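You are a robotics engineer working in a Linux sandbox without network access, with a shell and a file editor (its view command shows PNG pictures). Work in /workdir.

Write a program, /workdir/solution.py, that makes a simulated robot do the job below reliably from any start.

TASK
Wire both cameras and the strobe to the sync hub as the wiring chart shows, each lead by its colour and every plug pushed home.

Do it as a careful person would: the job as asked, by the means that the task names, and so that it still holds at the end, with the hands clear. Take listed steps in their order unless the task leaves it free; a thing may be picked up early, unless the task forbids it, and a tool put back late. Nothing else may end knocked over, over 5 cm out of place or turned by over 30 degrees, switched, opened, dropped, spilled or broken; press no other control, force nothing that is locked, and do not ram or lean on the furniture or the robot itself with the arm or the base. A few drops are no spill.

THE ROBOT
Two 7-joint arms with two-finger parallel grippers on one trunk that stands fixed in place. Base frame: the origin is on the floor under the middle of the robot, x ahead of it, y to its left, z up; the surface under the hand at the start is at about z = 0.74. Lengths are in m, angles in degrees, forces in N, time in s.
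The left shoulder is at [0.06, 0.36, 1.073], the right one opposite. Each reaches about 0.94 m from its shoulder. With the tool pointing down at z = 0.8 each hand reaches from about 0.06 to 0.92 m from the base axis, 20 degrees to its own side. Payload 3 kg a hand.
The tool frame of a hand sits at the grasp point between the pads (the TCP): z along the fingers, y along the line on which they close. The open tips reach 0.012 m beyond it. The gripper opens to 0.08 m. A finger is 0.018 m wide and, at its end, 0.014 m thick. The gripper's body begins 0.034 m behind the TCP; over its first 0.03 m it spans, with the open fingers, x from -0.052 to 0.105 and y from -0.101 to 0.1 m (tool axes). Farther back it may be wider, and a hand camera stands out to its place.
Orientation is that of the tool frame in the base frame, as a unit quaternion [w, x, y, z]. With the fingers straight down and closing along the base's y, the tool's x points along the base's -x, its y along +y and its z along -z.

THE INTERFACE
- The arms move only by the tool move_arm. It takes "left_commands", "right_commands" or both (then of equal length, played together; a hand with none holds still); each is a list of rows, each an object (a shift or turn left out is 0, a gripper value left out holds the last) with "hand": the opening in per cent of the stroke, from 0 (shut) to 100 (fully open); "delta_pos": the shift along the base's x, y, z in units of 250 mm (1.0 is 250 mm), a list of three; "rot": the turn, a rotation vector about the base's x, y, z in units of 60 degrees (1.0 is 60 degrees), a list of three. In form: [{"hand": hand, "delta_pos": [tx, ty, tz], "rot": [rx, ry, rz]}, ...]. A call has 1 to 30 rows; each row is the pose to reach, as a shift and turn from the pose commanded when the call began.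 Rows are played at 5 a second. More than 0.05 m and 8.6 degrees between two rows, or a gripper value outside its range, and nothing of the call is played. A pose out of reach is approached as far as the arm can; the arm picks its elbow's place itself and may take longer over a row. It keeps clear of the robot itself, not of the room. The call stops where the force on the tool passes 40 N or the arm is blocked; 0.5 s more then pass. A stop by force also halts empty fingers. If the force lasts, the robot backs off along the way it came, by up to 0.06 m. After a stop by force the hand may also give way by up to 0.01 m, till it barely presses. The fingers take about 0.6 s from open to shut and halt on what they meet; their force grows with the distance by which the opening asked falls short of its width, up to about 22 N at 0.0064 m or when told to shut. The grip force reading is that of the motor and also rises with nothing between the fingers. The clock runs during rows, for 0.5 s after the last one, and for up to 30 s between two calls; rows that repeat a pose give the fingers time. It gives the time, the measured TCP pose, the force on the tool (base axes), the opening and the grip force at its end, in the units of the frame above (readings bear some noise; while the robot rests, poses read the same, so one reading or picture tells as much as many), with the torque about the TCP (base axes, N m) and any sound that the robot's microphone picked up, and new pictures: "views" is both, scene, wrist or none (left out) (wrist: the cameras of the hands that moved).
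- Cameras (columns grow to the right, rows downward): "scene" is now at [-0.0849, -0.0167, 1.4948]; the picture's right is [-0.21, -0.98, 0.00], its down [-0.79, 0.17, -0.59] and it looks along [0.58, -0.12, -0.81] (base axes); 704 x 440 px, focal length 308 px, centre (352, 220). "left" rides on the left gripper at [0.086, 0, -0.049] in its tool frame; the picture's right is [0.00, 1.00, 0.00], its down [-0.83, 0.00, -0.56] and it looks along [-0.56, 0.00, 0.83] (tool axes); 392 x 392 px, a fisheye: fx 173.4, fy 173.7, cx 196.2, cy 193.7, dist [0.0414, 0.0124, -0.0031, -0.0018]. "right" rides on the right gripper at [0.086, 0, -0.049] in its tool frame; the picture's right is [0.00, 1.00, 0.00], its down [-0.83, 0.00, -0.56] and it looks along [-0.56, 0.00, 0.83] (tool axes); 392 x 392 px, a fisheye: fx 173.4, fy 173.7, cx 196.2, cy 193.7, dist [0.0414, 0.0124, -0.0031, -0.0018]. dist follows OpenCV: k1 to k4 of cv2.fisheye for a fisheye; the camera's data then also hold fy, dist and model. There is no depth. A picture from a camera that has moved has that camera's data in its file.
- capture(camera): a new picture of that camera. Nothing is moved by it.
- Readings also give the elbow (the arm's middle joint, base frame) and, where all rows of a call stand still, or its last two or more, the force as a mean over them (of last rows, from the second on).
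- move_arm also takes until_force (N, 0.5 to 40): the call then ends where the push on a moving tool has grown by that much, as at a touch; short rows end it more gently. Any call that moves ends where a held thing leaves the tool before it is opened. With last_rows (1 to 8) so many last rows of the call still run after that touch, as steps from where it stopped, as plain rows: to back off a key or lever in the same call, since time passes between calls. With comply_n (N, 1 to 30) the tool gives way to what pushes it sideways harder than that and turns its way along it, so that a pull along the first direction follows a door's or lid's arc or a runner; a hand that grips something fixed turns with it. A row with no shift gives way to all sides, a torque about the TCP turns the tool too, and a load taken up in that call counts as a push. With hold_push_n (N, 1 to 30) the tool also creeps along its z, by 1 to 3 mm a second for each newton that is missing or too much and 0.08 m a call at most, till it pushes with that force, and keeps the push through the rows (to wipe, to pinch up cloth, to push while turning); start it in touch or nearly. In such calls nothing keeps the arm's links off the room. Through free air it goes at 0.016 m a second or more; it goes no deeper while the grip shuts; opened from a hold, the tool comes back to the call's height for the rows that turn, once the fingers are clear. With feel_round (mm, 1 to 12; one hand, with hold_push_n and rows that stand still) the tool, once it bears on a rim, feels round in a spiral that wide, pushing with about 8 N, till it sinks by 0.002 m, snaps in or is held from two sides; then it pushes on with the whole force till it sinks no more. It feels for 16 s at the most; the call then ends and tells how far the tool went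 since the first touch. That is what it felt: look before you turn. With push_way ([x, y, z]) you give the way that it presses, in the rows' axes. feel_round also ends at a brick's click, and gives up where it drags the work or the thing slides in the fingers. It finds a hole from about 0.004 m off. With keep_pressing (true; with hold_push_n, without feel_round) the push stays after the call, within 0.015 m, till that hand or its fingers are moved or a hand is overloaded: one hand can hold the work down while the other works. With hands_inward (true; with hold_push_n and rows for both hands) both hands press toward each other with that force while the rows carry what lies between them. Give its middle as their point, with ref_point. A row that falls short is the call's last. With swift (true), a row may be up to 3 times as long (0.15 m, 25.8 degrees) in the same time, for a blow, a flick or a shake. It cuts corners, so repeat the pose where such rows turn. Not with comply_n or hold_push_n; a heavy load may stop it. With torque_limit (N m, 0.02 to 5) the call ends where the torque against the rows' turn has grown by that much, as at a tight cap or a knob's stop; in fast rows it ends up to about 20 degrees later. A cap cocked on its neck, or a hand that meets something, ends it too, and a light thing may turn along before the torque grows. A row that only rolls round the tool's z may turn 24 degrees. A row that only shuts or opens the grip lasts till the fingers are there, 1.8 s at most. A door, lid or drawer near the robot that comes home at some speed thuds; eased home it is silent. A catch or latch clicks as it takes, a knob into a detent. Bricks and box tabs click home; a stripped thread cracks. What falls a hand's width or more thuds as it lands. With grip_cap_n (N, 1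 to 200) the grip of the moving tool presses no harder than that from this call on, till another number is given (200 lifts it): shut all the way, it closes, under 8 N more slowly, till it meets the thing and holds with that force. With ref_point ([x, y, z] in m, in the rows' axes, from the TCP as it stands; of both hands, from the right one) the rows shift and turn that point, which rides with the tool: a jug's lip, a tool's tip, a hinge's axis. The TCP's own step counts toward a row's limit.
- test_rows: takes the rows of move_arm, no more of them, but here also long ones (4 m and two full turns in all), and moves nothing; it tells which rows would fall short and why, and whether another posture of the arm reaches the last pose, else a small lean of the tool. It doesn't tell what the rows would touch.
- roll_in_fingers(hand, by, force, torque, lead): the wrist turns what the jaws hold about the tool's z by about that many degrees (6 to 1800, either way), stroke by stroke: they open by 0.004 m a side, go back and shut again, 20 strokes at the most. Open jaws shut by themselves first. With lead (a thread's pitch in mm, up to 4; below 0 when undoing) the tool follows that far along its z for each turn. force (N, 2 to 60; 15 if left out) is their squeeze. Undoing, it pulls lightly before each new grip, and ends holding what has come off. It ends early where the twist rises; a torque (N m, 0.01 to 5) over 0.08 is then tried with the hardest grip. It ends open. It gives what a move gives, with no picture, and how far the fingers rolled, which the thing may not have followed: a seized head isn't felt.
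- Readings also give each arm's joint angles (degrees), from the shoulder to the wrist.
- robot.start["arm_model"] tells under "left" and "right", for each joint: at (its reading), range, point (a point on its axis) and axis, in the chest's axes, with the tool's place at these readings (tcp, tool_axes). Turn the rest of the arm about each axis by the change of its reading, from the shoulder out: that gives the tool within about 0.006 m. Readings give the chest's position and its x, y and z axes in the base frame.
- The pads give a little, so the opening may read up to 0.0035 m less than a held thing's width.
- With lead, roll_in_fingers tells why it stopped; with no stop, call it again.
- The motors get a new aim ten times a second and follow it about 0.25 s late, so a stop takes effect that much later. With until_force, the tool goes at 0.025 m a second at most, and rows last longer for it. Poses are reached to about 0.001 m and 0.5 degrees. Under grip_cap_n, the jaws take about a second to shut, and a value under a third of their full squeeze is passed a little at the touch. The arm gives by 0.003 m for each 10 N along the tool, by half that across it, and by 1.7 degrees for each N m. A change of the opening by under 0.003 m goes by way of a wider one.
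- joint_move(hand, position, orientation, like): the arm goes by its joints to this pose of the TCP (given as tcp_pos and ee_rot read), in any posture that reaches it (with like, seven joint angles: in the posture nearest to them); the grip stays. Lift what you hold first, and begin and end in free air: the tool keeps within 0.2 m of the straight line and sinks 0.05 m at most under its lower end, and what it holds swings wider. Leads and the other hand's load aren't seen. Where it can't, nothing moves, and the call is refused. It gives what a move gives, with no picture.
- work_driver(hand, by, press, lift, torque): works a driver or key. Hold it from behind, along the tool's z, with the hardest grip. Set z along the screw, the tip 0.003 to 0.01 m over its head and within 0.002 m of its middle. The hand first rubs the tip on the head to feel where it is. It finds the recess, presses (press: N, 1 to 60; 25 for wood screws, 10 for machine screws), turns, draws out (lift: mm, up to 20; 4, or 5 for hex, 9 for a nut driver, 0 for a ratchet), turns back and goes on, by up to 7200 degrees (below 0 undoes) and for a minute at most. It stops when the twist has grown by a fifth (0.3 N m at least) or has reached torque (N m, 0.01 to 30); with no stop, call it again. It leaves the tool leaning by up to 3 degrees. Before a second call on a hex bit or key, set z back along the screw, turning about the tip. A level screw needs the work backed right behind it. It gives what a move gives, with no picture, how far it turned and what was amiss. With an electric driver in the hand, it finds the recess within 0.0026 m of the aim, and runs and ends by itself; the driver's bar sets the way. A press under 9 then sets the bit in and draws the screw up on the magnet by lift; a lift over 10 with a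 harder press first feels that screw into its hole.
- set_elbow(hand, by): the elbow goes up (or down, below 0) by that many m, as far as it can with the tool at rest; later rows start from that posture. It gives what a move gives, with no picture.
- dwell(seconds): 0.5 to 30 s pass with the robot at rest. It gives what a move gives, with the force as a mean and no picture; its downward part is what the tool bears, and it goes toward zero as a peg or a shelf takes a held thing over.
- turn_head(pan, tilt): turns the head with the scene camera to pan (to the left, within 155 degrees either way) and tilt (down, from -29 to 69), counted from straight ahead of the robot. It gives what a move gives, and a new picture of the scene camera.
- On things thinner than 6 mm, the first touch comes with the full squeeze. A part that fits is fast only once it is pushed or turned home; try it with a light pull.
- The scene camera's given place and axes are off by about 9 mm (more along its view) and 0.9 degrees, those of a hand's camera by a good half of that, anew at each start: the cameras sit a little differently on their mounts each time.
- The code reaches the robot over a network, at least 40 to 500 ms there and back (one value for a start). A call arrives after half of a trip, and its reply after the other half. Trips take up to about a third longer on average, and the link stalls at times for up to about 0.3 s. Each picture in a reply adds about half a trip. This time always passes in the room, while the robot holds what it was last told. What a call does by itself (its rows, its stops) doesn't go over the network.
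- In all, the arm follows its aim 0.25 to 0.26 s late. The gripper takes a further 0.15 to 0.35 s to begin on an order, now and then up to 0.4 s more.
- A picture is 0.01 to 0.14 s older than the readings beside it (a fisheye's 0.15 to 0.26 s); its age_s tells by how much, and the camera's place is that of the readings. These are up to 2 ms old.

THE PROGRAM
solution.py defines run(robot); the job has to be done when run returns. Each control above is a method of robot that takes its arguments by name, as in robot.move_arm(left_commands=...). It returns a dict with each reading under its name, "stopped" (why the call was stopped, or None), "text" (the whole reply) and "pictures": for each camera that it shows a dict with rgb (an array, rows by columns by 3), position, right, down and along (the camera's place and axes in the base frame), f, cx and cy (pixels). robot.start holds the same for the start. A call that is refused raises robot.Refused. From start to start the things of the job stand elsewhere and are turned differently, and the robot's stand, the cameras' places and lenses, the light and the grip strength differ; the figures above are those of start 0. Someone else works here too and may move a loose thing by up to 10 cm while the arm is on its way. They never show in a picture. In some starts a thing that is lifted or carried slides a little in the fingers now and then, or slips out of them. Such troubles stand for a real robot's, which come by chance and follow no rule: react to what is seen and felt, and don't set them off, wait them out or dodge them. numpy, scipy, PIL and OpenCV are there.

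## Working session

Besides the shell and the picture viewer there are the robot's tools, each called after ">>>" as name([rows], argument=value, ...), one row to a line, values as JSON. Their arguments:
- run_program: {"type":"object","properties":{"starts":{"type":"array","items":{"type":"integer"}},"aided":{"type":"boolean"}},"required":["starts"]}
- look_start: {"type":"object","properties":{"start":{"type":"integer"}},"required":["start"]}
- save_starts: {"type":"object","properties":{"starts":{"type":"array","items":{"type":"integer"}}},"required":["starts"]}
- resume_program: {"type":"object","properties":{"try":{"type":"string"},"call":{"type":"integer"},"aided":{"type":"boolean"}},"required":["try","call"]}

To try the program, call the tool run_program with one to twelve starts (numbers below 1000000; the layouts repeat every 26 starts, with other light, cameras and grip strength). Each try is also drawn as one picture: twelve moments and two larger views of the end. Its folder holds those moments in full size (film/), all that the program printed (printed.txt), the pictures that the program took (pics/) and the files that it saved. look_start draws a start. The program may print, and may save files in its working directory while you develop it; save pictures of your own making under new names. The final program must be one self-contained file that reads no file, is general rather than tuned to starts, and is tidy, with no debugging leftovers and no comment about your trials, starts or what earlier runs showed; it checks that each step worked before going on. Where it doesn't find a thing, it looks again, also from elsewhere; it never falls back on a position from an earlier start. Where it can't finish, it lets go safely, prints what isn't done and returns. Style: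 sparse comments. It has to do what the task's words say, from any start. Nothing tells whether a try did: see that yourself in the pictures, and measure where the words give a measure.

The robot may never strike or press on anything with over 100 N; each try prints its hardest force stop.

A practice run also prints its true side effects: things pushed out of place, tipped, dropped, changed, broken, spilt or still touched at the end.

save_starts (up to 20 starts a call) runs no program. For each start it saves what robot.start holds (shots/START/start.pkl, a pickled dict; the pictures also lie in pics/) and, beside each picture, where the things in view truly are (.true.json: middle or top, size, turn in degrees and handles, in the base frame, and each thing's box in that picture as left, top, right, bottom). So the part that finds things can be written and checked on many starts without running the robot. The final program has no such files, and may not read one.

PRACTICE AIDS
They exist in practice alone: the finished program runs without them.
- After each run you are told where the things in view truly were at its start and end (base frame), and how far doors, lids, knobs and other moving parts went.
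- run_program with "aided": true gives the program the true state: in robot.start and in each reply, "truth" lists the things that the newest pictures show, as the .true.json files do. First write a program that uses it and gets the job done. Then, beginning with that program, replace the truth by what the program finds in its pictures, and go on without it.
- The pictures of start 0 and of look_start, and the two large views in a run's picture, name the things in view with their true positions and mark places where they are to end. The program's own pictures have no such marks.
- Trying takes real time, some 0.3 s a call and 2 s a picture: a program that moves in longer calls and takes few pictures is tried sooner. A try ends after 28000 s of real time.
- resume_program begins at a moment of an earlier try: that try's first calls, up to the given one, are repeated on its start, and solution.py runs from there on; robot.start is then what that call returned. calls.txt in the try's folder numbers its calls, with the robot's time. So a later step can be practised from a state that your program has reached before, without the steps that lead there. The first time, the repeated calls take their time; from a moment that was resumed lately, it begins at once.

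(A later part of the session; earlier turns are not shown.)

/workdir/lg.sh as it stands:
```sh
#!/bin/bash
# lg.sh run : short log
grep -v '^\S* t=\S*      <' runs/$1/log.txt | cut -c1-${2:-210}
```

```bash
cd /workdir && ./lg.sh 032_start50 170 | tail -n +151; cat src/g_job.py
```

```text
[505 t=1432]    press {'feel_round': 4} True [8.6 0.3 0.9]
[505 t=1432]   push True off [-0.1  0.6 -0.1] open 0.0118
[515 t=1450] STOCK 26 home 6 7.2s pic 569_right
[515 t=1450] plug_in <yellow [-0.184  0.17   0.006] h80 p0 s1.12>
[521 t=1468]   sight <yellow [-0.185   0.1697  0.0067] h84 p1 s0.97> err(along,across,up) [-1.6 -0.1  0.6] h -0.4 p 1.0
[524 t=1478]   gripped right 0.0107 G(f0 l6 [-0.0036  0.      0.0087])
[528 t=1503]    text heard: snap
[528 t=1503]    press {'feel_round': 4} True [ 6.  -0.3  0.3]
[528 t=1503]   push True off [-0.8  0.2  1.4] open 0.0107
[538 t=1522] STOCK 27 home 7 6.8s pic 593_right
[538 t=1522] plug_in <yellow [-0.182 -0.062  0.006] h-100 p0 s1.13>
[544 t=1538]   sight <yellow [-0.1808 -0.0623  0.0065] h-98 p-0 s0.98> err(along,across,up) [-0.5  1.1  0.4] h -0.1 p -0.1
[547 t=1548]   gripped left 0.0104 G(f0 l6 [-0.0047  0.      0.008 ])
[551 t=1572]    text heard: snap
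[551 t=1572]    press {'feel_round': 4} True [5.9 0.5 0.2]
[551 t=1572]   push True off [0.3 1.  0.5] open 0.0104
[561 t=1588] STOCK 28 home 8 6.5s pic 617_right
[561 t=1588] draw_out <green [ 0.008 -0.412  0.007] h-30 p0 s0.76> .
[561 t=1588] pinch green P([-0.072  -0.3715  0.012 ] yaw-26) 0.013999999999999999 P([-0.13   -0.3915  0.03  ] yaw-26)
[565 t=1602]   centred by [0.4 0.9 0. ]
[568 t=1610]   down right P([-0.0716 -0.3706  0.012 ] yaw-26) open 0.0138 off [1.1 0.8 0.5]
[580 t=1635] STOCK 29 home 8 6.2s pic 637_right
[580 t=1635] plug_in <green [-0.246 -0.112  0.006] h100 p0 s0.98>
[586 t=1650]   sight <green [-0.2455 -0.1143  0.0062] h101 p0 s0.91> err(along,across,up) [-1.7 -1.   0.1] h 0.7 p 0.4
[589 t=1660]   gripped left 0.0104 G(f1 l6 [-0.004  -0.      0.0111])
[593 t=1679]    text heard: snap
[593 t=1679]    press {'feel_round': 4} True [12.2 -0.3  0.4]
[593 t=1679]   push True off [-1.2 -0.   0.6] open 0.0103
[599 t=1691] STOCK 30 home 9 3.1s pic 656_right
[599 t=1691] draw_out <green [-0.064 -0.414  0.006] h-60 p0 s0.74> .
[599 t=1691] pinch green P([-0.0905 -0.358   0.012 ] yaw-43) 0.02125741971402667 P([-0.14  -0.338  0.047] yaw-63)
[603 t=1703]   centred by [0. 0. 0.]
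[605 t=1710]   down right P([-0.0905 -0.358   0.012 ] yaw-43) open 0.0209 off [0.  1.  1.7]
[613 t=1726] STOCK 31 home 9 3.2s pic 671_right
[613 t=1726] plug_in <green [-0.118 -0.39   0.006] h-60 p0 s0.94>
[619 t=1741]   sight <green [-0.1186 -0.3873  0.0065] h-64 p1 s0.89> err(along,across,up) [-0.6 -0.3  0.4] h -0.3 p 1.2
[622 t=1751]   gripped right 0.0103 G(f0 l6 [-0.0046  0.      0.0085])
[626 t=1772]    text heard: snap
[626 t=1772]    press {'feel_round': 4} True [ 5.6 -0.3  1.9]
[626 t=1772]   push True off [ 0.9 -0.   2.4] open 0.0103
[632 t=1782] STOCK 32 home 10 2.8s pic 690_right
[632 t=1782] press_again <green [-0.0145 -0.337   0.04  ] h0 p0 s1.00>
[638 t=1805]    press {} False [ 0.5  0.  -0.4]
[639 t=1808]    opened: F before [-16.8  -0.5   4.2] after [ 0.  -0.9  0.1] moved [-0.   0.1  0. ]
[640 t=1811]    off [ 5.8 -0.1 -0. ]
[640 t=1811] press_again <blue [-0.0145 -0.293   0.04  ] h0 p0 s1.00>
[645 t=1822]    press {} False [ 1.4 -0.3  0.4]
[646 t=1825]    opened: F before [-16.8   0.8   4.6] after [ 0.1 -0.2  0. ] moved [0.  0.  0.1]
[647 t=1828]    off [ 4.6 -0.6 -1.1]
[647 t=1828] press_again <white [-0.0145 -0.195   0.04  ] h0 p0 s1.00>
[653 t=1847]    press {} False [0.1 0.  0.1]
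[654 t=1849]    opened: F before [-14.4   6.2   2.8] after [ 1.1 -0.7 -0.5] moved [-0.   0.1  0. ]
[655 t=1852]    off [ 6.1 -1.1 -1.3]
[655 t=1852] press_again <green [-0.0145 -0.09    0.04  ] h0 p0 s1.00>
[660 t=1868]    press {} False [ 0.2 -0.1  0.1]
[661 t=1870]    opened: F before [-15.1   5.9   4.1] after [-0.6  0.1  0.1] moved [-0.1  0.2  0.1]
[662 t=1873]    off [ 4.8 -2.  -0.2]
[662 t=1873] press_again <blue [-0.0145 -0.045   0.04  ] h0 p0 s1.00>
[667 t=1885]    press {} False [ 0.3 -0.1  0.1]
[668 t=1888]    opened: F before [-16.2   5.8   3.4] after [ 0.7 -0.4 -0.2] moved [-0.   0.1  0.1]
[669 t=1890]    off [ 5.  -1.9 -0.3]
[669 t=1890] press_again <white [-0.0145  0.      0.04  ] h0 p0 s1.00>
[674 t=1902]    press {} False [ 0.3 -0.3 -0.2]
[675 t=1904]    opened: F before [-14.8  -0.5   4.3] after [ 0.8 -0.9 -0.3] moved [0. 0. 0.]
[676 t=1907]    off [4.8 1.6 0.4]
[676 t=1907] press_again <yellow [-0.0145  0.045   0.04  ] h0 p0 s1.00>
[682 t=1925]    press {} False [0.2 0.2 0. ]
[683 t=1927]    opened: F before [-14.2  -0.4   3.4] after [ 0.6 -0.4 -0.1] moved [0. 0. 0.]
[684 t=1929]    off [ 5.7 -0.8  0.6]
[684 t=1929] press_again <red [-0.0145  0.09    0.04  ] h0 p0 s1.00>
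[689 t=1942]    press {} False [0.1 0.  0. ]
[690 t=1944]    opened: F before [-14.9  -4.1   4.4] after [-0.   0.2 -0.5] moved [ 0.  -0.1  0. ]
[691 t=1947]    off [ 4.8  0.4 -0.8]
[691 t=1947] press_again <yellow [-0.0145  0.193   0.04  ] h0 p0 s1.00>
[696 t=1963]    press {} False [0.1 0.1 0. ]
[697 t=1965]    opened: F before [-14.6  -6.1   2.7] after [-0.2  0.7 -0.5] moved [ 0.  -0.1  0. ]
[698 t=1967]    off [ 6.1 -1.6  0.8]
[698 t=1967] press_again <red [-0.0145  0.237   0.04  ] h0 p0 s1.00>
[703 t=1980]    press {} False [0.1 0.1 0. ]
[704 t=1982]    opened: F before [-14.1  -6.3   3.5] after [ 0.8 -0.5  0.3] moved [ 0.  -0.1 -0.1]
[705 t=1985]    off [5.5 0.  0.9]
[709 t=1992] STOCK 33 home 10 3.0s pic 770_right
[709 t=1992] press_again <green [-0.0145 -0.09    0.04  ] h0 p0 s1.00>
[715 t=2015]    press {} False [ 0.2 -0.4 -0.1]
[716 t=2017]    opened: F before [-13.1   3.7   4.8] after [0.6 0.  0.2] moved [-0.1 -0.   0.1]
[717 t=2019]    off [ 5.4  0.  -0.5]
[721 t=2027] STOCK 34 home 10 2.9s pic 782_right
[723 t=2037] FINAL red [-14.8 237.2  40.1] 0 0
[723 t=2037] FINAL yellow [-14.2 193.2  40.1] -1 0
[723 t=2037] FINAL red [-14.5  90.2  40.1] 0 0
[723 t=2037] FINAL yellow [-13.9  45.2  40.1] 0 0
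[723 t=2037] FINAL white [-13.8   0.2  40.1] 0 1
[723 t=2037] FINAL blue [-14.2 -44.8  40.1] 0 0
[723 t=2037] FINAL green [-13.6 -89.8  40.1] 0 0
[723 t=2037] FINAL white [ -13.3 -194.8   40.1] 1 0
[723 t=2037] FINAL blue [ -12.6 -292.8   40.1] 0 1
[723 t=2037] FINAL green [ -13.  -336.8   40.1] 0 0
[723 t=2037] END


# The job

class Job:
    def __init__(self, robot):
        self.robot = robot
        self.arms = [Arm(robot, side) for side in SIDES]
        self.sockets = None
        self.tapes = None
        self.layout = None
        self.felt = {}
        self.pressed = set()
        self.attempts = []
        self.setbacks = dict.fromkeys(LEADS, 0)
        self.snag_force = 6

    # Looking

    def survey(self):
        """Find the rig and the chart with the head camera, then measure the rig with both hands."""
        for arm in self.arms:
            arm.park()
        for pan, tilt in ((0, 50), (12, 44), (-12, 44), (0, 58)):
            picture = self.robot.turn_head(pan=pan, tilt=tilt)["pictures"]["scene"]
            rough, match = locate_rig(picture)
            try:
                if match < 0.35:
                    raise Trouble("the devices are not in view")
                self.sockets = read_chart(picture, rough)
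                return self.measure_rig(rough)
            except Trouble as trouble:
                print(f"Looking again: {trouble}.")
        raise Trouble("the devices or the chart were not found")

    def measure_rig(self, frame):
        for _ in range(3):
            rough = frame
            pictures = [entry for arm in self.arms for entry in self.scan_faces(arm, rough)]
            frame, mounts, words = calibrate(pictures, rough)
            if words >= 12 and np.linalg.norm(frame.origin - rough.origin) < 0.03:
                for arm in self.arms:
                    arm.frame, arm.mount = frame, mounts[arm.side]
                return
        raise Trouble("the devices cannot be measured")

    def scan_faces(self, arm, frame):
        arm.frame = frame
        views = [(-0.055, 0.03, 0, 8), (-0.07, 0, 45, 5), (-0.055, -0.12, 0, 8), (-0.07, -0.03, -45, 5),
                 (-0.1, -0.06, -85, 0)]
        arm.jump(hand_pose([-0.11, LOOKOUTS[arm.side], 0.19], 0))
        pictures = []
        for x, outward, yaw, tilt in views:
            arm.move(hand_pose([x, LOOKOUTS[arm.side] + arm.sign * outward, 0.12], arm.sign * yaw, tilt), hold=2)
            pictures.append((arm.side, arm.look().picture))
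        arm.move(shifted(arm.pose, 0.05 * Z))
        arm.park()
        return pictures

    def look_from(self, x, outward=0.0):
        """Both hands' views from above the bench."""
        for arm in sorted(self.arms, key=lambda arm: arm.pose.point[2]):
            arm.jump(hand_pose([x, LOOKOUTS[arm.side] + arm.sign * outward, 0.19], 0, -4))
        views = [arm.look() for arm in self.arms]
        if self.tapes is None:
            self.tapes = Map([Sighting(view) for view in views], height=0).tapes()
        return [Sighting(view, self.tapes) for view in views]

    def take_stock(self):
        sightings = self.look_from(-0.125)
        layout = Layout(self.sockets, self.arms[0].frame, sightings)
        if not layout.find_plugs(sightings, [Map(sightings)], self.felt):
            sightings = self.look_from(-0.04, -0.02)
            maps = [Map(sightings, high=(DEVICE_DEPTH, 0.39), height=floor + 0.007) for floor in (0, DEVICE_HEIGHT)]
            layout.find_plugs(sightings, maps, self.felt)
        layout.trace_cables()
        self.layout = layout

    # Choosing

    def tried(self, what, point, radius=0.04):
        return sum(name == what and np.linalg.norm(point - place) < radius for name, place in self.attempts)

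    def order(self):
        """The unfinished leads: a started one first, then those on top and with the fewest others in their way."""
        def cost(colour):
            if layout.seated(colour):
                return self.setbacks[colour] - 5
            keep_out = layout.keep_out(colour)
            in_way = sum(layout.intruding_part(other, keep_out) is not None
                         for other in layout.untouched() if other != colour)
            depth = -np.median(np.append(layout.courses[colour][:, 0], -0.3))
            return self.setbacks[colour] + 4 * layout.burden(colour) + in_way + 10 * depth

        layout = self.layout
        return sorted(filter(layout.vacant, LEADS), key=cost)

    def steps(self, colour):
        """What could be done next to get a lead wired, as (action, plug or spot, ...), the most promising first."""
        layout, loops = self.layout, self.layout.keep_out()
        ranked = [(-2, self.move_closer, plug) for plug in layout.loose_plugs() if plug.point[2] > DEVICE_HEIGHT]
        for other in layout.untouched():
            keep_out = loops if other == colour else layout.keep_out(colour)
            spot = layout.intruding_part(other, keep_out)
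            if spot is not None:
                ranked.append((1.5 * layout.burden(other) + 3 * spot[0], self.draw_out, Plug(other, spot, 0), keep_out))
        zone = 0 * loops if layout.seated(colour) else loops
        for plug in layout.loose[colour]:
            if grasps(plug, layout.filled):
                cost = 4.2 + 25 * layout.crowding(plug) + layout.aftermath(plug)
                cramped = 0 if layout.seated(colour) else layout.cramped(plug.point)
                ranked += [(cost, self.plug_in, plug), (cost + 3.5, self.move_closer, plug),
                           (9 - 4 * cramped, self.draw_out, plug, zone)]
            else:
                ranked.append((1 + plug.point[0], self.draw_out, plug, zone))
        if len(layout.loose[colour]) < len(layout.vacant(colour)) and len(layout.courses[colour]):
            ranked.append((3, self.draw_out, Plug(colour, layout.courses[colour][-1], 0), zone))
        ranked.sort(key=lambda step: step[0] + 3 * self.tried((step[1], step[2].colour), step[2].point, 0.025))
        return [step[1:] for step in ranked]

    def take_route(self, routes, grip):
        """Of (poses, label) pairs, choose the one that an arm follows best and go to its start."""
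        plans = [(*arm.plan(poses), arm, poses, label) for arm in self.arms for poses, label in routes]
        plans = sorted((plan for plan in plans if plan[0] < np.inf), key=lambda plan: plan[0])
        for _, joints, arm, poses, label in plans:
            with suppress(Unfeasible):
                for other in self.arms:
                    if other is not arm:
                        other.park()
                arm.jump(poses[0], joints)
                arm.grip = grip
                return arm, poses, label
        raise Unfeasible

    # Handling

    def set_down(self, arm, pose, what, slack=0.003):
        """Lower the fingers gently round something."""
        above = at_height(pose, max(pose.point[2] + 0.018, 0.06))
        arm.move(at_height(pose, max(arm.pose.point[2], above.point[2])), above, step=0.03, hold=1)
        heights = [*np.linspace(0.018, 0.006, 5), *np.linspace(0.004, 0, 6)]
        if arm.move(*[shifted(pose, height * Z) for height in heights], step=0.005, until_force=3):
            if arm.pose.point[2] > pose.point[2] + slack:
                raise Trouble(f"something is in the way at {what}")
            arm.move(shifted(arm.pose, 0.0005 * Z))

    def shut_on(self, arm, colour):
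        lead = LEADS[colour]
        arm.move(grip=0, hold=2)
        if lead.width > lead.height and abs(arm.opening - lead.grip + lead.width - lead.height) < 0.001:
            self.tip_over(arm, lead)
            raise Trouble(f"the {colour} plug stood on its narrow side")
        if abs(arm.opening - lead.grip) > 0.0012:
            raise Trouble(f"the fingers do not hold the {colour} plug squarely")

    def tip_over(self, arm, lead):
        """Roll a gripped plug onto its broad side: the fingertips drag its top, whose edge rises between them."""
        held = arm.pose
        way = np.copysign(1, held.axes[0, 1] * (-0.17 - held.point[0])) * held.axes[:, 1]
        over = shifted(held, (lead.width + 0.004) * Z - 0.004 * way)
        arm.move(grip=lead.width + 0.003, hold=2)
        arm.move(at_height(held, over.point[2]), step=0.01)
        arm.move(over, grip=0.01, hold=3)
        if arm.move(shifted(over, -0.012 * Z), step=0.001, until_force=2):
            arm.play([shifted(arm.pose, 0.001 * max(row, 0) * way) for row in range(-1, 26)], hold_push_n=5)

    def check_hold(self, arm, width):
        if arm.opening < 0.4 * width:
            raise Trouble("the lead slipped out of the fingers")

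    def carry(self, arm, route):
        """Take what the hand holds along a route; if the lead catches, put it back."""
        origin, held = arm.pose, arm.opening
        stopped = arm.move(*route, step=0.02, until_force=self.snag_force)
        self.check_hold(arm, held)
        if stopped:
            self.snag_force = min(self.snag_force + 2, 12)
            self.lay_down(arm, origin)
            raise Trouble("the lead is caught")

    def lay_down(self, arm, pose):
        height = max(arm.pose.point[2], pose.point[2] + 0.03)
        arm.move(at_height(arm.pose, height), at_height(pose, height), step=0.02, until_force=15)
        descent = [at_height(arm.pose, pose.point[2] + height) for height in (0.006, 0.004, 0.003, 0.002, 0.001)]
        arm.move(*descent, step=0.004, until_force=3)
        self.let_go(arm)

    def let_go(self, arm, opening=0.014):
        """Open and rise clear of the devices."""
        arm.move(grip=min(max(arm.opening + FINGER_PLAY, arm.grip, opening), STROKE), hold=2)
        above = at_height(arm.pose, max(arm.pose.point[2] + 0.02, 0.115))
        arm.move(above, hover(above), step=0.03)

    def carry_route(self, plug, grasp, goal):
        """Hand poses that lift a plug and bring it over goal, turning it the way that keeps its cable uncurled."""
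        natural = 90 * self.layout.side(plug)
        chord = natural + wrap(bearing(plug.point - self.layout.other_end(plug)) - natural)
        heading = chord + wrap(plug.heading - chord)
        height = max(plug.point[2] + 0.025, 0.066)
        stops = [plug.point * [1, 1, 0] + height * Z, goal.point * [1, 1, 0] + 0.066 * Z]
        if plug.point[2] > DEVICE_HEIGHT:
            stops.insert(1, np.array([-0.11, plug.point[1], height]))
        shares = np.linspace(0, 1, 7)
        points = np.array([np.interp(shares, np.linspace(0, 1, len(stops)), line) for line in np.transpose(stops)]).T
        headings, pitches = heading + shares * (goal.heading - heading), plug.pitch * (shares == 0)
        return [grasp.pose(Plug(plug.colour, *place)) for place in zip(points, headings, pitches)]

    def fetch(self, plug, goal):
        """Take a plug and bring it over a goal pose. Gives the arm and its grasp."""
        routes = []
        for grasp in grasps(plug, self.layout.filled):
            pose = grasp.pose(plug)
            routes.append(([hover(pose), *close_views(pose), pose, *self.carry_route(plug, grasp, goal),
                            grasp.pose(goal), shifted(grasp.pose(goal), 0.03 * X)], grasp.flipped))
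        arm, poses, flipped = self.take_route(routes, LEADS[plug.colour].width + FINGER_PLAY)
        sightings = []
        for pose in poses[1:3]:
            arm.move(pose, hold=2)
            sightings.append(Sighting(arm.look(), self.tapes))
        plug = sight_plug(plug, sightings)
        maps = [Map([sighting], plug.point - 0.05, plug.point + 0.05, plug.point[2] - 0.003) for sighting in sightings]
        for nearby in maps:
            nearby.add_tips(self.layout.loose_plugs(but=plug.colour))
        grasp = self.grip_plug(arm, plug, flipped, maps)
        self.carry(arm, self.carry_route(plug, grasp, goal))
        return arm, grasp

    def grip_plug(self, arm, plug, flipped, maps):
        """Shut the fingers on a plug where they have most room, over a cable that lies beside it. Gives the grasp."""
        def clutter(pose):
            prints = finger_prints(pose, LEADS[plug.colour].width, FINGER_PLAY)
            return np.array([nearby.read(prints, obstacles(plug.colour)) for nearby in maps])

        def cost(grasp):
            pose = grasp.pose(plug)
            return clutter(pose).mean() + 5 * abs(grasp.offset[0] + 0.004) + 0.1 * self.tried("grip", pose.point, 0.003)

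        choices = [grasp for along in (-0.004, -0.01, 0.0) for grasp in grasps(plug, self.layout.filled, along)
                   if grasp.flipped == flipped]
        if not choices:
            raise Trouble(f"there is no room to take the {plug.colour} plug")
        grasp = min(choices, key=cost)
        pose = grasp.pose(plug)
        self.attempts.append(("grip", pose.point))
        if np.percentile(clutter(pose), 93, axis=1).max() > 0.5:
            pose = shifted(pose, 0.0022 * Z)
        self.set_down(arm, pose, f"the {plug.colour} plug")
        self.shut_on(arm, plug.colour)
        return grasp._replace(offset=(arm.pose.point - plug.point) @ plug.axes * [1, 0, 1])

    def plug_in(self, plug):
        y = self.layout.socket_for(plug)
        seated = socket_plug(plug.colour, y)
        before = seated._replace(point=seated.point - (LEADS[plug.colour].tip + 0.012) * X)
        arm, grasp = self.fetch(plug, before)
        self.felt.setdefault(y, y)
        firm = grasp.offset[2] < 0.0122
        if not (firm and self.push_home(arm, grasp.pose(before), grasp.pose(seated))):
            arm.move(shifted(grasp.pose(before), -0.01 * X), step=0.005, until_force=15)
            self.lay_down(arm, grasp.pose(self.layout.free_place(before, y)))
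            raise Trouble(f"the {plug.colour} plug " + ("did not go home" if firm else "was gripped too high"))
        self.felt[y], self.snag_force = arm.pose.point[1], 6
        self.let_go(arm)
        print(f"A {plug.colour} plug is in its socket.")

    def push_home(self, arm, before, seat):
        """Feel a held plug into its socket and tell whether it has latched."""
        held = arm.opening
        if arm.move(before, step=0.01, until_force=self.snag_force):
            return False
        self.check_hold(arm, held)
        arm.move(shifted(seat, 0.003 * X), step=0.003, until_force=6)
        snapped = arm.heard_snap
        for width in (4, 7):
            self.check_hold(arm, held)
            if arm.press(4, feel_round=width) or snapped:
                return True
        self.check_hold(arm, held)
        if abs(arm.pose.point[0] - seat.point[0]) > 0.004:
            return False
        return arm.move(shifted(arm.pose, -0.003 * X), step=0.0003, until_force=5)

    def press_again(self, plug):
        """Take a plug in its socket and push it fully home, as a tug on its lead may have eased it out."""
        y = plug.point[1]
        plug = socket_plug(plug.colour, self.felt[y])
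        poses = [Grasp(flipped, 8, np.array([-0.009, 0, 0.008])).pose(plug) for flipped in (False, True)]
        routes = [([hover(pose), at_height(pose, 0.13), pose, shifted(pose, 0.01 * X)], pose) for pose in poses]
        arm, _, pose = self.take_route(routes, LEADS[plug.colour].width + FINGER_PLAY + 0.003)
        self.set_down(arm, pose, f"the {plug.colour} plug")
        self.shut_on(arm, plug.colour)
        arm.press(8)
        if arm.pose.point[0] - pose.point[0] < 0.002:
            self.pressed.add(y)
        self.let_go(arm)

    def move_plug(self, plug, goal):
        arm, grasp = self.fetch(plug, goal)
        self.lay_down(arm, grasp.pose(goal))

    def move_closer(self, plug):
        """Lay a plug down on the open bench nearer to its socket, where another grasp or arm can take it."""
        y = self.layout.socket_for(plug)
        turned = plug._replace(heading=60.0 * self.layout.side(plug))
        for share in (1, 0.6, 0.3):
            with suppress(Unfeasible):
                return self.move_plug(plug, self.layout.free_place(turned, plug.point[1] + share * (y - plug.point[1])))
        raise Unfeasible

    # Drawing leads out of the way

    def draw_out(self, spot, keep_out):
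        """Bring a part of a lead onto the open bench, outside a zone, by whichever hold does that best."""
        options = [*self.plug_options(spot, keep_out), *self.pinch_options(spot, keep_out),
                   *self.rake_options(spot, keep_out)]
        for _, action, *details in sorted(options, key=lambda option: option[0])[:24]:
            with suppress(Unfeasible):
                return action(*details)
        raise Unfeasible

    def hold_cost(self, colour, point):
        """The drawbacks of taking hold of a lead at a point; inside a finished loop it would hook that."""
        hooking = 0 if self.layout.seated(colour) else 4 * ramp(intrusion(point, self.layout.keep_out()), 0, 0.02)
        return hooking + 3 * self.layout.cramped(point) + 2 * self.tried("hold", point, 0.02)

    def plug_options(self, spot, keep_out):
        layout, course = self.layout, self.layout.courses[spot.colour]
        for plug in layout.loose[spot.colour]:
            if len(course) > 20 and grasps(plug, layout.filled):
                cost, shift = layout.best_move(spot, nearest_index(course, plug.point), keep_out)
                point = (plug.point + shift) * [1, 1, 0] + LEADS[plug.colour].height / 2 * Z
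                cost += 0.3 + 25 * layout.crowding(plug) + self.hold_cost(plug.colour, plug.point)
                yield cost, self.move_plug, plug, Plug(plug.colour, point, 90.0 * layout.side(plug))

    def pinch_options(self, spot, keep_out):
        layout, colour = self.layout, spot.colour
        for index, along in layout.holds(colour)[::4]:
            point = layout.courses[colour][index]
            cost, shift = layout.best_move(spot, index, keep_out)
            cost += self.hold_cost(colour, point)
            pinches = [pinch_pose(point, along + flip, layout.filled) for flip in (0, 180)]
            for pose, opening, skew in filter(None, pinches):
                swept = patch(pose, np.linspace(-0.012, 0.012, 7), np.linspace(-1, 1, 31) * (opening / 2 + 0.016))
                risk = 30 * layout.bench.read(swept, obstacles(colour)).mean() + (skew / 55) ** 2
                risk += 3 * ramp(distances(swept, layout.other_leads(colour)).min(), 0.005, 0.001)
                risk += 30 * layout.bench.read(finger_prints(pose, opening + 0.002), [colour]).mean()
                height = 0.035 if layout.seated(colour) else 0.018
                down = Pose(pose.point + shift + height * Z, turn(Z, -skew) @ pose.axes)
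                if clearance(down, RELEASE, layout.filled) > 0.004:
                    yield cost + risk, self.pinch, colour, pose, opening, down

    def rake_options(self, spot, keep_out):
        layout, colour = self.layout, spot.colour
        for index, _ in layout.holds(colour):
            point, choices = layout.courses[colour][index], []
            if point[0] < -0.07 or intrusion(point, layout.keep_out()) > 0:
                continue
            for behind in (0.009, 0.011, 0.013, 0.015, 0.018):
                pose = tip_pose(point + behind * X, 0, 16)
                if clearance(pose, 0, layout.filled) > 0.002:
                    room = min(clearance(shifted(pose, side * Y), 0, layout.filled) for side in (-0.005, 0.005))
                    clutter = layout.bench.read(finger_prints(pose, 0), obstacles(colour)).mean()
                    choices.append((1 + 150 * (0.018 - behind) + 200 * max(0.003 - room, 0) + 30 * clutter, pose))
            if choices:
                risk, pose = min(choices, key=lambda choice: choice[0])
                cost, shift = layout.best_move(spot, index, keep_out, grid([-0.1, -0.12, -0.14], point[1:2], point[2]))
                yield cost + risk + self.hold_cost(colour, point), self.rake, colour, pose, shift

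    def pinch(self, colour, pose, opening, down):
        """Take a cable between the fingertips and put it elsewhere.

        It is let go just above the bench and with a wide opening, so that it cannot catch behind a pad.
        """
        lifted = shifted(pose, 0.04 * Z)
        over = at_height(down, lifted.point[2])
        share = ramp(-0.11, lifted.point[0], min(over.point[0], lifted.point[0] - 0.001))
        clear = shifted(lifted, share * (over.point - lifted.point))
        way = [lifted, clear, Pose(clear.point, down.axes), over, down]
        arm, poses, _ = self.take_route([([hover(pose), at_height(pose, 0.11), pose, *way], None)], opening)
        self.attempts.append(("hold", pose.point))
        arm.move(poses[1], hold=2)
        centred = centre_on_cable(pose, colour, Sighting(arm.look(), self.tapes))
        self.set_down(arm, centred if clearance(centred, opening, self.layout.filled) > 0.002 else pose,
                      f"the {colour} cable", slack=0.006)
        arm.move(grip=0, hold=3)
        if not 0.001 < arm.opening < CABLE + 0.001:
            raise Trouble(f"the fingers do not hold just the {colour} cable")
        self.carry(arm, way)
        self.let_go(arm, RELEASE)

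    def rake(self, colour, pose, pull):
        """Set the shut fingertips behind a cable that runs close to the devices and pull it away from them."""
        arm, poses, _ = self.take_route([([hover(pose), at_height(pose, 0.11), pose, shifted(pose, pull)], None)], 0)
        self.attempts.append(("hold", pose.point))
        arm.move(poses[1])
        self.set_down(arm, shifted(pose, -0.0005 * Z), f"the {colour} cable", slack=0.006)
        arm.move(shifted(arm.pose, pull), step=0.01, until_force=self.snag_force)
        arm.move(shifted(arm.pose, 0.004 * X + 0.004 * Z))
        self.let_go(arm)

    # The whole

    def attempt(self, action, plug, *details):
        """Carry out an action, recovering from a setback. False if it cannot even be planned."""
        try:
            action(plug, *details)
        except Unfeasible:
            return False
        except Trouble as trouble:
            print(f"Setback: {trouble}.")
            self.setbacks[plug.colour] += 1
            self.clear_hands()
        self.attempts.append(((action, plug.colour), plug.point))
        return True

    def clear_hands(self):
        for arm, _ in product(self.arms, range(3)):
            if arm.pose.point[2] < 0.14:
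                with suppress(Trouble):
                    self.let_go(arm)

    def advance(self):
        """Look the bench over and take the next step. False once nothing is left to do."""
        self.take_stock()
        if any(map(self.layout.vacant, LEADS)):
            self.pressed.clear()
            if not any(self.attempt(*step) for colour in self.order() for step in self.steps(colour)):
                raise Trouble("no way is found to go on")
            return True
        plugs = [plug for colour in LEADS for plug in self.layout.seated(colour) if plug.point[1] not in self.pressed]
        for plug in sorted(plugs, key=lambda plug: plug.point[1]):
            self.attempt(self.press_again, plug)
        return bool(plugs)

    def work(self):
        self.survey()
        stalls = 0
        for _ in range(STEP_LIMIT):
            try:
                if not self.advance():
                    return
                stalls = 0
            except Trouble as trouble:
                stalls += 1
                if stalls > 2:
                    raise
                print(f"Looking again: {trouble}.")
                self.withdraw()
        raise Trouble("the job takes too many steps")

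    def withdraw(self):
        self.clear_hands()
        for arm in self.arms:
            with suppress(Trouble):
                arm.park()


def run(robot):
    job = Job(robot)
    try:
        job.work()
    except Trouble as trouble:
        print(f"Giving up: {trouble}.")
    job.withdraw()
    undone = [colour for colour in LEADS if job.layout is None or job.layout.vacant(colour)]
    print(f"Not wired: {', '.join(undone)}." if undone else "All five leads are wired.")
```

```bash
cd /workdir && cat src/a_base.py src/b_rig.py src/e_hand.py
```

```text
"""Wire two cameras and a strobe to the sync hub.

All planning is done in the rig frame: origin on the bench below the hub's LAMP socket,
x into the devices' common face, y to the left, z up. A plug's heading is the direction
of its tip about z, so 0 degrees points into a socket.
"""
from collections import namedtuple
from contextlib import suppress
from functools import lru_cache
from itertools import product

import cv2
import numpy as np
from scipy import ndimage, sparse
from scipy.optimize import least_squares, minimize
from scipy.spatial import KDTree
from scipy.spatial.distance import cdist
from scipy.spatial.transform import Rotation

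SIDES = {"left": 1, "right": -1}
X, Y, Z = np.eye(3)

STEP_LIMIT = 70
STROKE = 0.08
FINGER_PLAY = 0.007
RELEASE = 0.045
SHOULDER = (0.06, 0.36)
LOOKOUTS = {"left": 0.13, "right": -0.23}

BENCH_HEIGHT = 0.74
BENCH_EDGE = -0.297
SOCKET_HEIGHT = 0.04
DEVICE_HEIGHT = 0.085
DEVICE_DEPTH = 0.062
DEVICES = [(0.172, 0.258), (-0.116, 0.116), (-0.224, -0.166), (-0.358, -0.272)]

# The y of the two sockets that a lead joins, the left one first.
LINKS = {"data A": (0.237, 0.09), "sync A": (0.193, 0.045), "lamp": (0.0, -0.195),
         "data B": (-0.045, -0.293), "sync B": (-0.09, -0.337)}

# A lead's hue (degrees) and saturation; its plug's width, height, opening when gripped and metal tip; its length.
Lead = namedtuple("Lead", "hue saturation width height grip tip length")
LEADS = {
    "red": Lead(1, 0.65, 0.016, 0.014, 0.0153, 0.012, 0.3),
    "blue": Lead(221, 0.7, 0.016, 0.014, 0.0153, 0.012, 0.355),
    "yellow": Lead(48, 0.68, 0.012, 0.012, 0.0107, 0.013, 0.29),
    "green": Lead(127, 0.48, 0.012, 0.012, 0.0107, 0.013, 0.36),
    "white": Lead(None, 0, 0.013, 0.013, 0.0116, 0.009, 0.33),
}
PLUG_BODY = 0.029
PLUG_RELIEF = 0.01
CABLE = 0.004
LOOP_DEPTH = 0.145

# Lettering on the faces: word, y, z, width, height (mm).
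WORDS = [
    ("CAMERA", 221.4, 75.9, 60.2, 10.0), ("DATA", 236.8, 60.1, 27.7, 7.9), ("SYNC", 193.0, 60.2, 28.6, 7.9),
    ("SYNC", 17.3, 76.0, 38.0, 10.1), ("HUB", -21.1, 76.0, 28.5, 10.0), ("DATA", 94.4, 60.3, 25.3, 7.2),
    ("SYNC", 49.6, 60.3, 25.4, 7.0), ("LAMP", -0.6, 60.3, 30.1, 8.0), ("DATA", -40.5, 60.3, 25.3, 7.2),
    ("SYNC", -85.3, 60.3, 25.4, 7.0), ("STROBE", -195.1, 76.2, 48.8, 8.3), ("POWER", -194.9, 60.3, 34.7, 6.9),
    ("CAMERA", -308.4, 75.9, 60.0, 10.0), ("DATA", -293.1, 60.1, 27.7, 7.9), ("SYNC", -336.9, 60.2, 28.6, 7.9),
]


class Trouble(Exception):
    """A step did not work out."""


class Unfeasible(Trouble):
    """No arm can carry a step out; nothing has been touched."""


def turn(axis, degrees):
    return Rotation.from_rotvec(np.radians(degrees) * np.asarray(axis, float)).as_matrix()


def wrap(degrees):
    return (degrees + 180) % 360 - 180


def bearing(vector):
    return np.degrees(np.arctan2(vector[1], vector[0]))


def direction(heading):
    return np.array([np.cos(np.radians(heading)), np.sin(np.radians(heading)), 0.0])


def grid(xs, ys, z=0.0):
    return np.dstack([*np.meshgrid(xs, ys, indexing="ij"), np.full((len(xs), len(ys)), z)])


def ramp(value, low, high):
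    return np.clip((value - low) / (high - low), 0, 1)


def blur(image, sigma):
    return cv2.GaussianBlur(image.astype(np.float32), (0, 0), sigma)


class Frame:
    """The rig's place in the robot's base frame."""

    def __init__(self, x=0.0, y=0.0, z=0.0, yaw=0.0):
        self.values = np.array([x, y, z, yaw])
        self.origin = self.values[:3]
        self.axes = turn(Z, yaw)

    def point(self, base_point):
        return (np.asarray(base_point) - self.origin) @ self.axes


class View:
    """A picture with its camera in a given frame; mount is the camera's shift (m) and turn (degrees)."""

    def __init__(self, picture, frame, mount=np.zeros(6)):
        self.picture = picture
        axes = np.column_stack([picture["right"], picture["down"], picture["along"]])
        axes = frame.axes.T @ Rotation.from_matrix(axes).as_matrix()
        self.position = frame.point(picture["position"]) + axes @ mount[:3]
        self.axes = axes @ Rotation.from_rotvec(np.radians(mount[3:])).as_matrix()

    def project(self, points):
        p = self.picture
        local = (np.asarray(points) - self.position) @ self.axes
        if "dist" in p:
            radius = np.hypot(local[..., 0], local[..., 1]) + 1e-12
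            angle = np.arctan2(radius, local[..., 2])
            bent = np.minimum(angle, 1.3) ** 2
            scale = angle * np.polyval([*p["dist"][::-1], 1], bent) / radius
        else:
            scale = 1 / np.maximum(local[..., 2], 1e-6)
        return local[..., :2] * scale[..., None] * [p["f"], p.get("fy", p["f"])] + [p["cx"], p["cy"]]

    def sees(self, points):
        """Whether points lie in a hand camera's field, short of the fingers."""
        sight = (points - self.position) @ self.axes
        return (sight[..., 2] > 0.48 * np.linalg.norm(sight, axis=-1)) & (sight[..., 1] < 0.29 * sight[..., 2])

    def sample(self, points, image=None):
        """The picture, or an image of its size, at a grid of points."""
        image = self.picture["rgb"] if image is None else image
        pixels = self.project(points).astype(np.float32)
        return cv2.remap(image.astype(np.float32), pixels[..., 0], pixels[..., 1], cv2.INTER_LINEAR)


# Finding the rig

def face_grid(y, z, half_width, half_height, step):
    """Points on the devices' face, as the robot sees them, centred on (y, z)."""
    columns, rows = round(half_width / step), round(half_height / step)
    across, down = np.meshgrid(np.arange(-columns, columns + 1), np.arange(-rows, rows + 1))
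    return np.dstack([0 * across, y - across * step, z - down * step])


def draw_word(word, grid):
    text, y, z, width, height = word
    canvas = np.zeros((200, 800), np.uint8)
    cv2.putText(canvas, text, (50, 140), cv2.FONT_HERSHEY_SIMPLEX, 4, 255, 14, cv2.LINE_AA)
    left, top, w, h = cv2.boundingRect(canvas)
    columns = left + (w - 1) / 2 + (y - 1000 * grid[..., 1]) / width * w
    rows = top + (h - 1) / 2 + (z - 1000 * grid[..., 2]) / height * h
    return cv2.remap(blur(canvas, 7), columns.astype(np.float32), rows.astype(np.float32), cv2.INTER_LINEAR)


def locate_rig(picture):
    """Search a wide view for the two teal cameras and the dark strobe. Gives the best frame and its match."""
    rgb = picture["rgb"].astype(np.float32) + 12
    level = np.log(rgb)
    view = View(picture, Frame(z=BENCH_HEIGHT))
    bench = np.dstack([*np.meshgrid(np.linspace(0.4, 0.65, 30), np.linspace(-0.3, 0.3, 60)), np.zeros((60, 30))])
    level -= np.median(view.sample(bench, level), axis=(0, 1))
    red, green, blue = level.transpose(2, 0, 1)
    teal = np.clip((np.minimum(green, blue) - red - 0.5 * np.abs(green - blue)) / 0.2, 0, 1)
    dark = np.clip(-level.mean(axis=2) / 0.7, 0, 1)
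    maps = blur(np.dstack([teal, dark]), 1)

    def outline(low, high, out):
        """Points just inside (out < 0) or outside a box's outline as seen from the front and above."""
        ys = np.linspace(low + 0.012, high - 0.012, 5)
        ends = [[0, y, z] for y in (low - out, high + out) for z in (0.012, 0.03)] if out < 0 else []
        ends += [[0, y, 0.004] for y in (low - out, high + out)] if out > 0 else []
        return ends + [[0, y, -out] for y in ys] + [[DEVICE_DEPTH + out, y, DEVICE_HEIGHT] for y in ys[[0, -1]]]

    parts = [(DEVICES[0], 0, 1), (DEVICES[3], 0, 1), (DEVICES[2], 1, 0.5)]
    probes = [(np.array(outline(*box, out)), channel, weight * -np.sign(out))
              for box, channel, weight in parts for out in (-0.008, 0.01)]

    def search(xs, ys, yaws):
        origins = np.stack([*np.meshgrid(xs, ys), np.zeros((len(ys), len(xs)))], -1).reshape(-1, 1, 3)
        scores = np.array([sum(weight * view.sample(origins + points @ turn(Z, yaw).T, maps)[..., channel].mean(axis=1)
                               for points, channel, weight in probes) for yaw in yaws])
        best_yaw, best_origin = np.unravel_index(scores.argmax(), scores.shape)
        return *origins[best_origin, 0, :2], yaws[best_yaw], scores.max() / 2.5

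    x, y, yaw, _ = search(np.arange(0.38, 0.88, 0.008), np.arange(-0.4, 0.45, 0.008), np.arange(-15, 16, 2.5))
    near = np.linspace(-1, 1, 13)
    x, y, yaw, match = search(x + 0.012 * near, y + 0.012 * near, yaw + 3 * near)
    return Frame(x, y, BENCH_HEIGHT, yaw), match


def find_word(view, word, margin):
    """The pixel at which a word's middle shows, or None."""
    _, y, z, width, height = word
    middle = np.array([0, y, z]) / 1000
    sight = middle - view.position
    if sight[0] <= 0 or sight @ sight / sight[0] > 0.36:
        return None
    step, half_width, half_height = 0.0005, width / 2000 + 0.001, height / 2000 + 0.0025
    pattern = draw_word(word, face_grid(*middle[1:], half_width, half_height, step))
    seen = view.sample(face_grid(*middle[1:], half_width + margin, half_height + margin, step)).mean(axis=2)
    match = cv2.matchTemplate(seen, pattern, cv2.TM_CCOEFF_NORMED)
    row, column = np.unravel_index(match.argmax(), match.shape)
    if match.max() < 0.7 or row in (0, match.shape[0] - 1) or column in (0, match.shape[1] - 1):
        return None

    def peak(line, at):
        a, b, c = line[at - 1:at + 2]
        return (at - (len(line) - 1) / 2 + (a - c) / (2 * (a + c - 2 * b) - 1e-9)) * step

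    return view.project(middle - [0, peak(match[row], column), peak(match[:, column], row)])


def calibrate(pictures, frame):
    """Fit the rig's frame and both hand cameras' mounts to the lettering in (side, picture) pairs.

    Also gives the number of words on which the less well measured camera rests.
    """
    def unpack(values):
        return Frame(*values[:4]), {"left": values[4:10], "right": values[10:]}

    def misses(values):
        frame, mounts = unpack(values)
        pixels = [(View(picture, frame, mounts[side]).project(places) - seen).ravel()
                  for side, picture, places, seen in found]
        return np.concatenate([*pixels, (values - start) / spread * 0.2])

    def read_words(frame, mounts, margin, pictures):
        found = []
        for side, picture in pictures:
            view = View(picture, frame, mounts[side])
            hits = [(word, find_word(view, word, margin)) for word in WORDS]
            hits = [([0, word[1] / 1000, word[2] / 1000], pixel) for word, pixel in hits if pixel is not None]
            if hits:
                found.append((side, picture, *map(np.array, zip(*hits))))
        return found

    def count(found, sides=SIDES):
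        return sum(len(places) for side, _, places, _ in found if side in sides)

    shifts = sorted(product(np.linspace(-0.06, 0.06, 11), (-0.025, 0, 0.025)), key=np.linalg.norm)
    guesses = [np.concatenate([frame.values + [*shift, 0, 0], np.zeros(12)]) for shift in shifts]
    start = values = max(guesses, key=lambda guess: count(read_words(*unpack(guess), 0.022, pictures[::3])))
    spread = np.array([0.05, 0.05, 0.0003, 5] + 2 * [0.005, 0.005, 0.005, 0.6, 0.6, 0.6])
    for margin, slack in ((0.022, 1.5), (0.008, 0.5), (0.002, 0.25)):
        found = read_words(*unpack(values), margin, pictures)
        fit = least_squares(misses, values, x_scale=spread, loss="cauchy", f_scale=slack)
        values = fit.x
    if count(found) < 10 or np.median(np.abs(fit.fun)) > 0.5:
        raise Trouble("the devices' lettering is not seen well enough")
    return *unpack(values), min(count(found, [side]) for side in SIDES)


# Room for the hand

@lru_cache(maxsize=None)
def hand_outline(opening):
    """Points on the hand's bar, on its rear block and camera, and on its fingers, in tool axes."""
    bar = [[side * (0.016 + 0.25 * (back - 0.034) * (1 - abs(y) / 0.1)), y, -back]
           for side, y, back in product((-1, 1), np.linspace(-0.101, 0.101, 17), (0.034, 0.05, 0.065, 0.08))]
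    block = list(product((-0.052, -0.035), (-0.019, 0, 0.019), (-0.048, -0.065, -0.08)))
    camera = list(product(np.linspace(0.03, 0.105, 6), (-0.022, 0.022), (-0.034, -0.06, -0.08)))
    fingers = [[x, side * (opening / 2 + y), z] for x, side, (y, z)
               in product((-0.009, 0.009), (-1, 1), ((0, 0.012), (0.014, 0.012), (0.025, -0.02)))]
    return np.array(bar), np.array(block + camera), np.array(fingers)


def clearance(pose, opening, filled):
    """The hand's distance from the devices, the plugs in the filled sockets and the things beside the rig."""
    def gap(points, boxes):
        near, far, right, left, top = np.array(boxes).T
        x, y, z = points.T[..., None]
        return np.maximum.reduce([near - x, x - far, right - y, y - left, z - top]).min()

    bar, fittings, fingers = (pose.point + points @ pose.axes.T for points in hand_outline(round(opening, 3)))
    boxes = [(0, DEVICE_DEPTH, low, high, DEVICE_HEIGHT) for low, high in DEVICES]
    boxes += [(-PLUG_BODY - PLUG_RELIEF, 0, y - 0.008, y + 0.008, SOCKET_HEIGHT) for y in filled]
    boxes += [(-1, 1, 0.39, 1, 0.04), (-1, 1, -1, -0.5, 0.02), (0.135, 1, -1, 1, 0.3)]
    row = (0, DEVICE_DEPTH, DEVICES[-1][0] - 0.005, DEVICES[0][1] + 0.005, DEVICE_HEIGHT)
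    return min(gap(bar, [*boxes, row]), gap(fittings, boxes), gap(fingers, boxes), fittings[:, 2].min() - 0.014)


def finger_reach(tilt):
    """How far the fingertips' lowest edge lies below the TCP."""
    return 0.012 * np.cos(np.radians(tilt)) + 0.009 * abs(np.sin(np.radians(tilt)))


def patch(pose, along, across):
    """Points under the fingertips' middle, spread along the tool's x and y."""
    offsets = grid(along, across, 0.012).reshape(-1, 3)
    return pose.point + offsets @ pose.axes.T


def finger_prints(pose, opening, play=0.0):
    """Points that the fingertips cover at an opening, and on their way there from play wider."""
    across = opening / 2 + np.linspace(0.001, 0.015 + play / 2, 8)
    return patch(pose, np.linspace(-0.01, 0.01, 6), np.concatenate([across, -across]))


class Grasp(namedtuple("Grasp", "flipped lean offset")):
    """How a hand sits on a plug.

    The hand's camera is over the tip if flipped, else over the cable. The fingers lean toward
    the tip by lean, and offset leads from the plug's middle to the TCP in the plug's axes.
    """

    def pose(self, plug):
        tilt = self.lean + plug.pitch
        return hand_pose(plug.point + plug.axes @ self.offset, plug.heading + 180 * self.flipped,
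                         -tilt if self.flipped else tilt)


def grasps(plug, filled, along=-0.004):
    """The ways in which the hand can take a plug where it lies."""
    lead, found = LEADS[plug.colour], []
    for flipped in (False, True):
        for lean in (6, 13, 2):
            above = finger_reach(lean + plug.pitch) + 0.002 - lead.height / 2
            grasp = Grasp(flipped, lean, np.array([along, 0, above]))
            if clearance(grasp.pose(plug), lead.width + FINGER_PLAY, filled) > 0.003:
                found.append(grasp)
                break
    return found


def close_views(pose):
    """Two hand poses whose camera looks down at a pose's TCP from either side."""
    yaw = bearing(-pose.axes[:, 0])
    middle = pose.point + 0.075 * direction(yaw)
    middle[2] = max(pose.point[2] + 0.07, 0.105)
    poses = [hand_pose(middle + side * direction(yaw + 90), yaw) for side in (-0.035, 0.035)]
    excess = max(0, max(pose.point[0] for pose in poses) - 0.02)
    return [shifted(pose, -excess * X) for pose in poses]


def tip_pose(point, yaw, tilt):
    """The hand with its fingertips' middle over a point and their lowest edge on the bench."""
    pose = hand_pose(point * [1, 1, 0], yaw, tilt)
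    return shifted(pose, -0.012 * pose.axes[:, 2] * [1, 1, 0] + finger_reach(tilt) * Z)


def pinch_pose(point, yaw, filled):
    """The pose, opening and skew that get a cable along yaw between the fingertips most squarely, or None."""
    for skew, tilt in sorted(product(range(-60, 61, 10), (0, 14)), key=lambda slant: abs(slant[0]) + slant[1]):
        opening = (0.011 + 0.018 * abs(np.sin(np.radians(skew)))) / np.cos(np.radians(skew)) + 0.003
        pose = tip_pose(point, yaw + skew, tilt)
        if clearance(pose, opening, filled) > 0.004:
            return pose, opening, skew
    return None


def centre_on_cable(pose, colour, sighting):
    """A pinching pose moved sideways onto the cable, as a view from above it shows that."""
    offsets = np.arange(-0.02, 0.0201, 0.001)
    nearby = Map([sighting], pose.point - 0.05, pose.point + 0.05, CABLE / 2)
    shares = ndimage.gaussian_filter1d(nearby.read(patch(pose, [0.0], offsets), [colour]), 2)
    if shares.max() < 0.25:
        raise Trouble(f"the {colour} cable is not where it seemed to be")
    return shifted(pose, offsets[np.argmax(shares - 5 * np.abs(offsets))] * pose.axes[:, 1])


def at_height(pose, z):
    return Pose(np.array([*pose.point[:2], z]), pose.axes)


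def hover(pose):
    """A pose above the open bench from which to go to another."""
    return hand_pose([min(pose.point[0] + 0.06, -0.11), pose.point[1], 0.16], bearing(-pose.axes[:, 0]))
```

```bash
cd /workdir && cat src/*.py > solution.py && python -c "import solution; print('ok')" && grep -n "truth\|open(\|pickle\|imwrite\|\.save" solution.py; wc -l solution.py; cp solution.py final_v1.py
```

```text
ok
1580 solution.py
```

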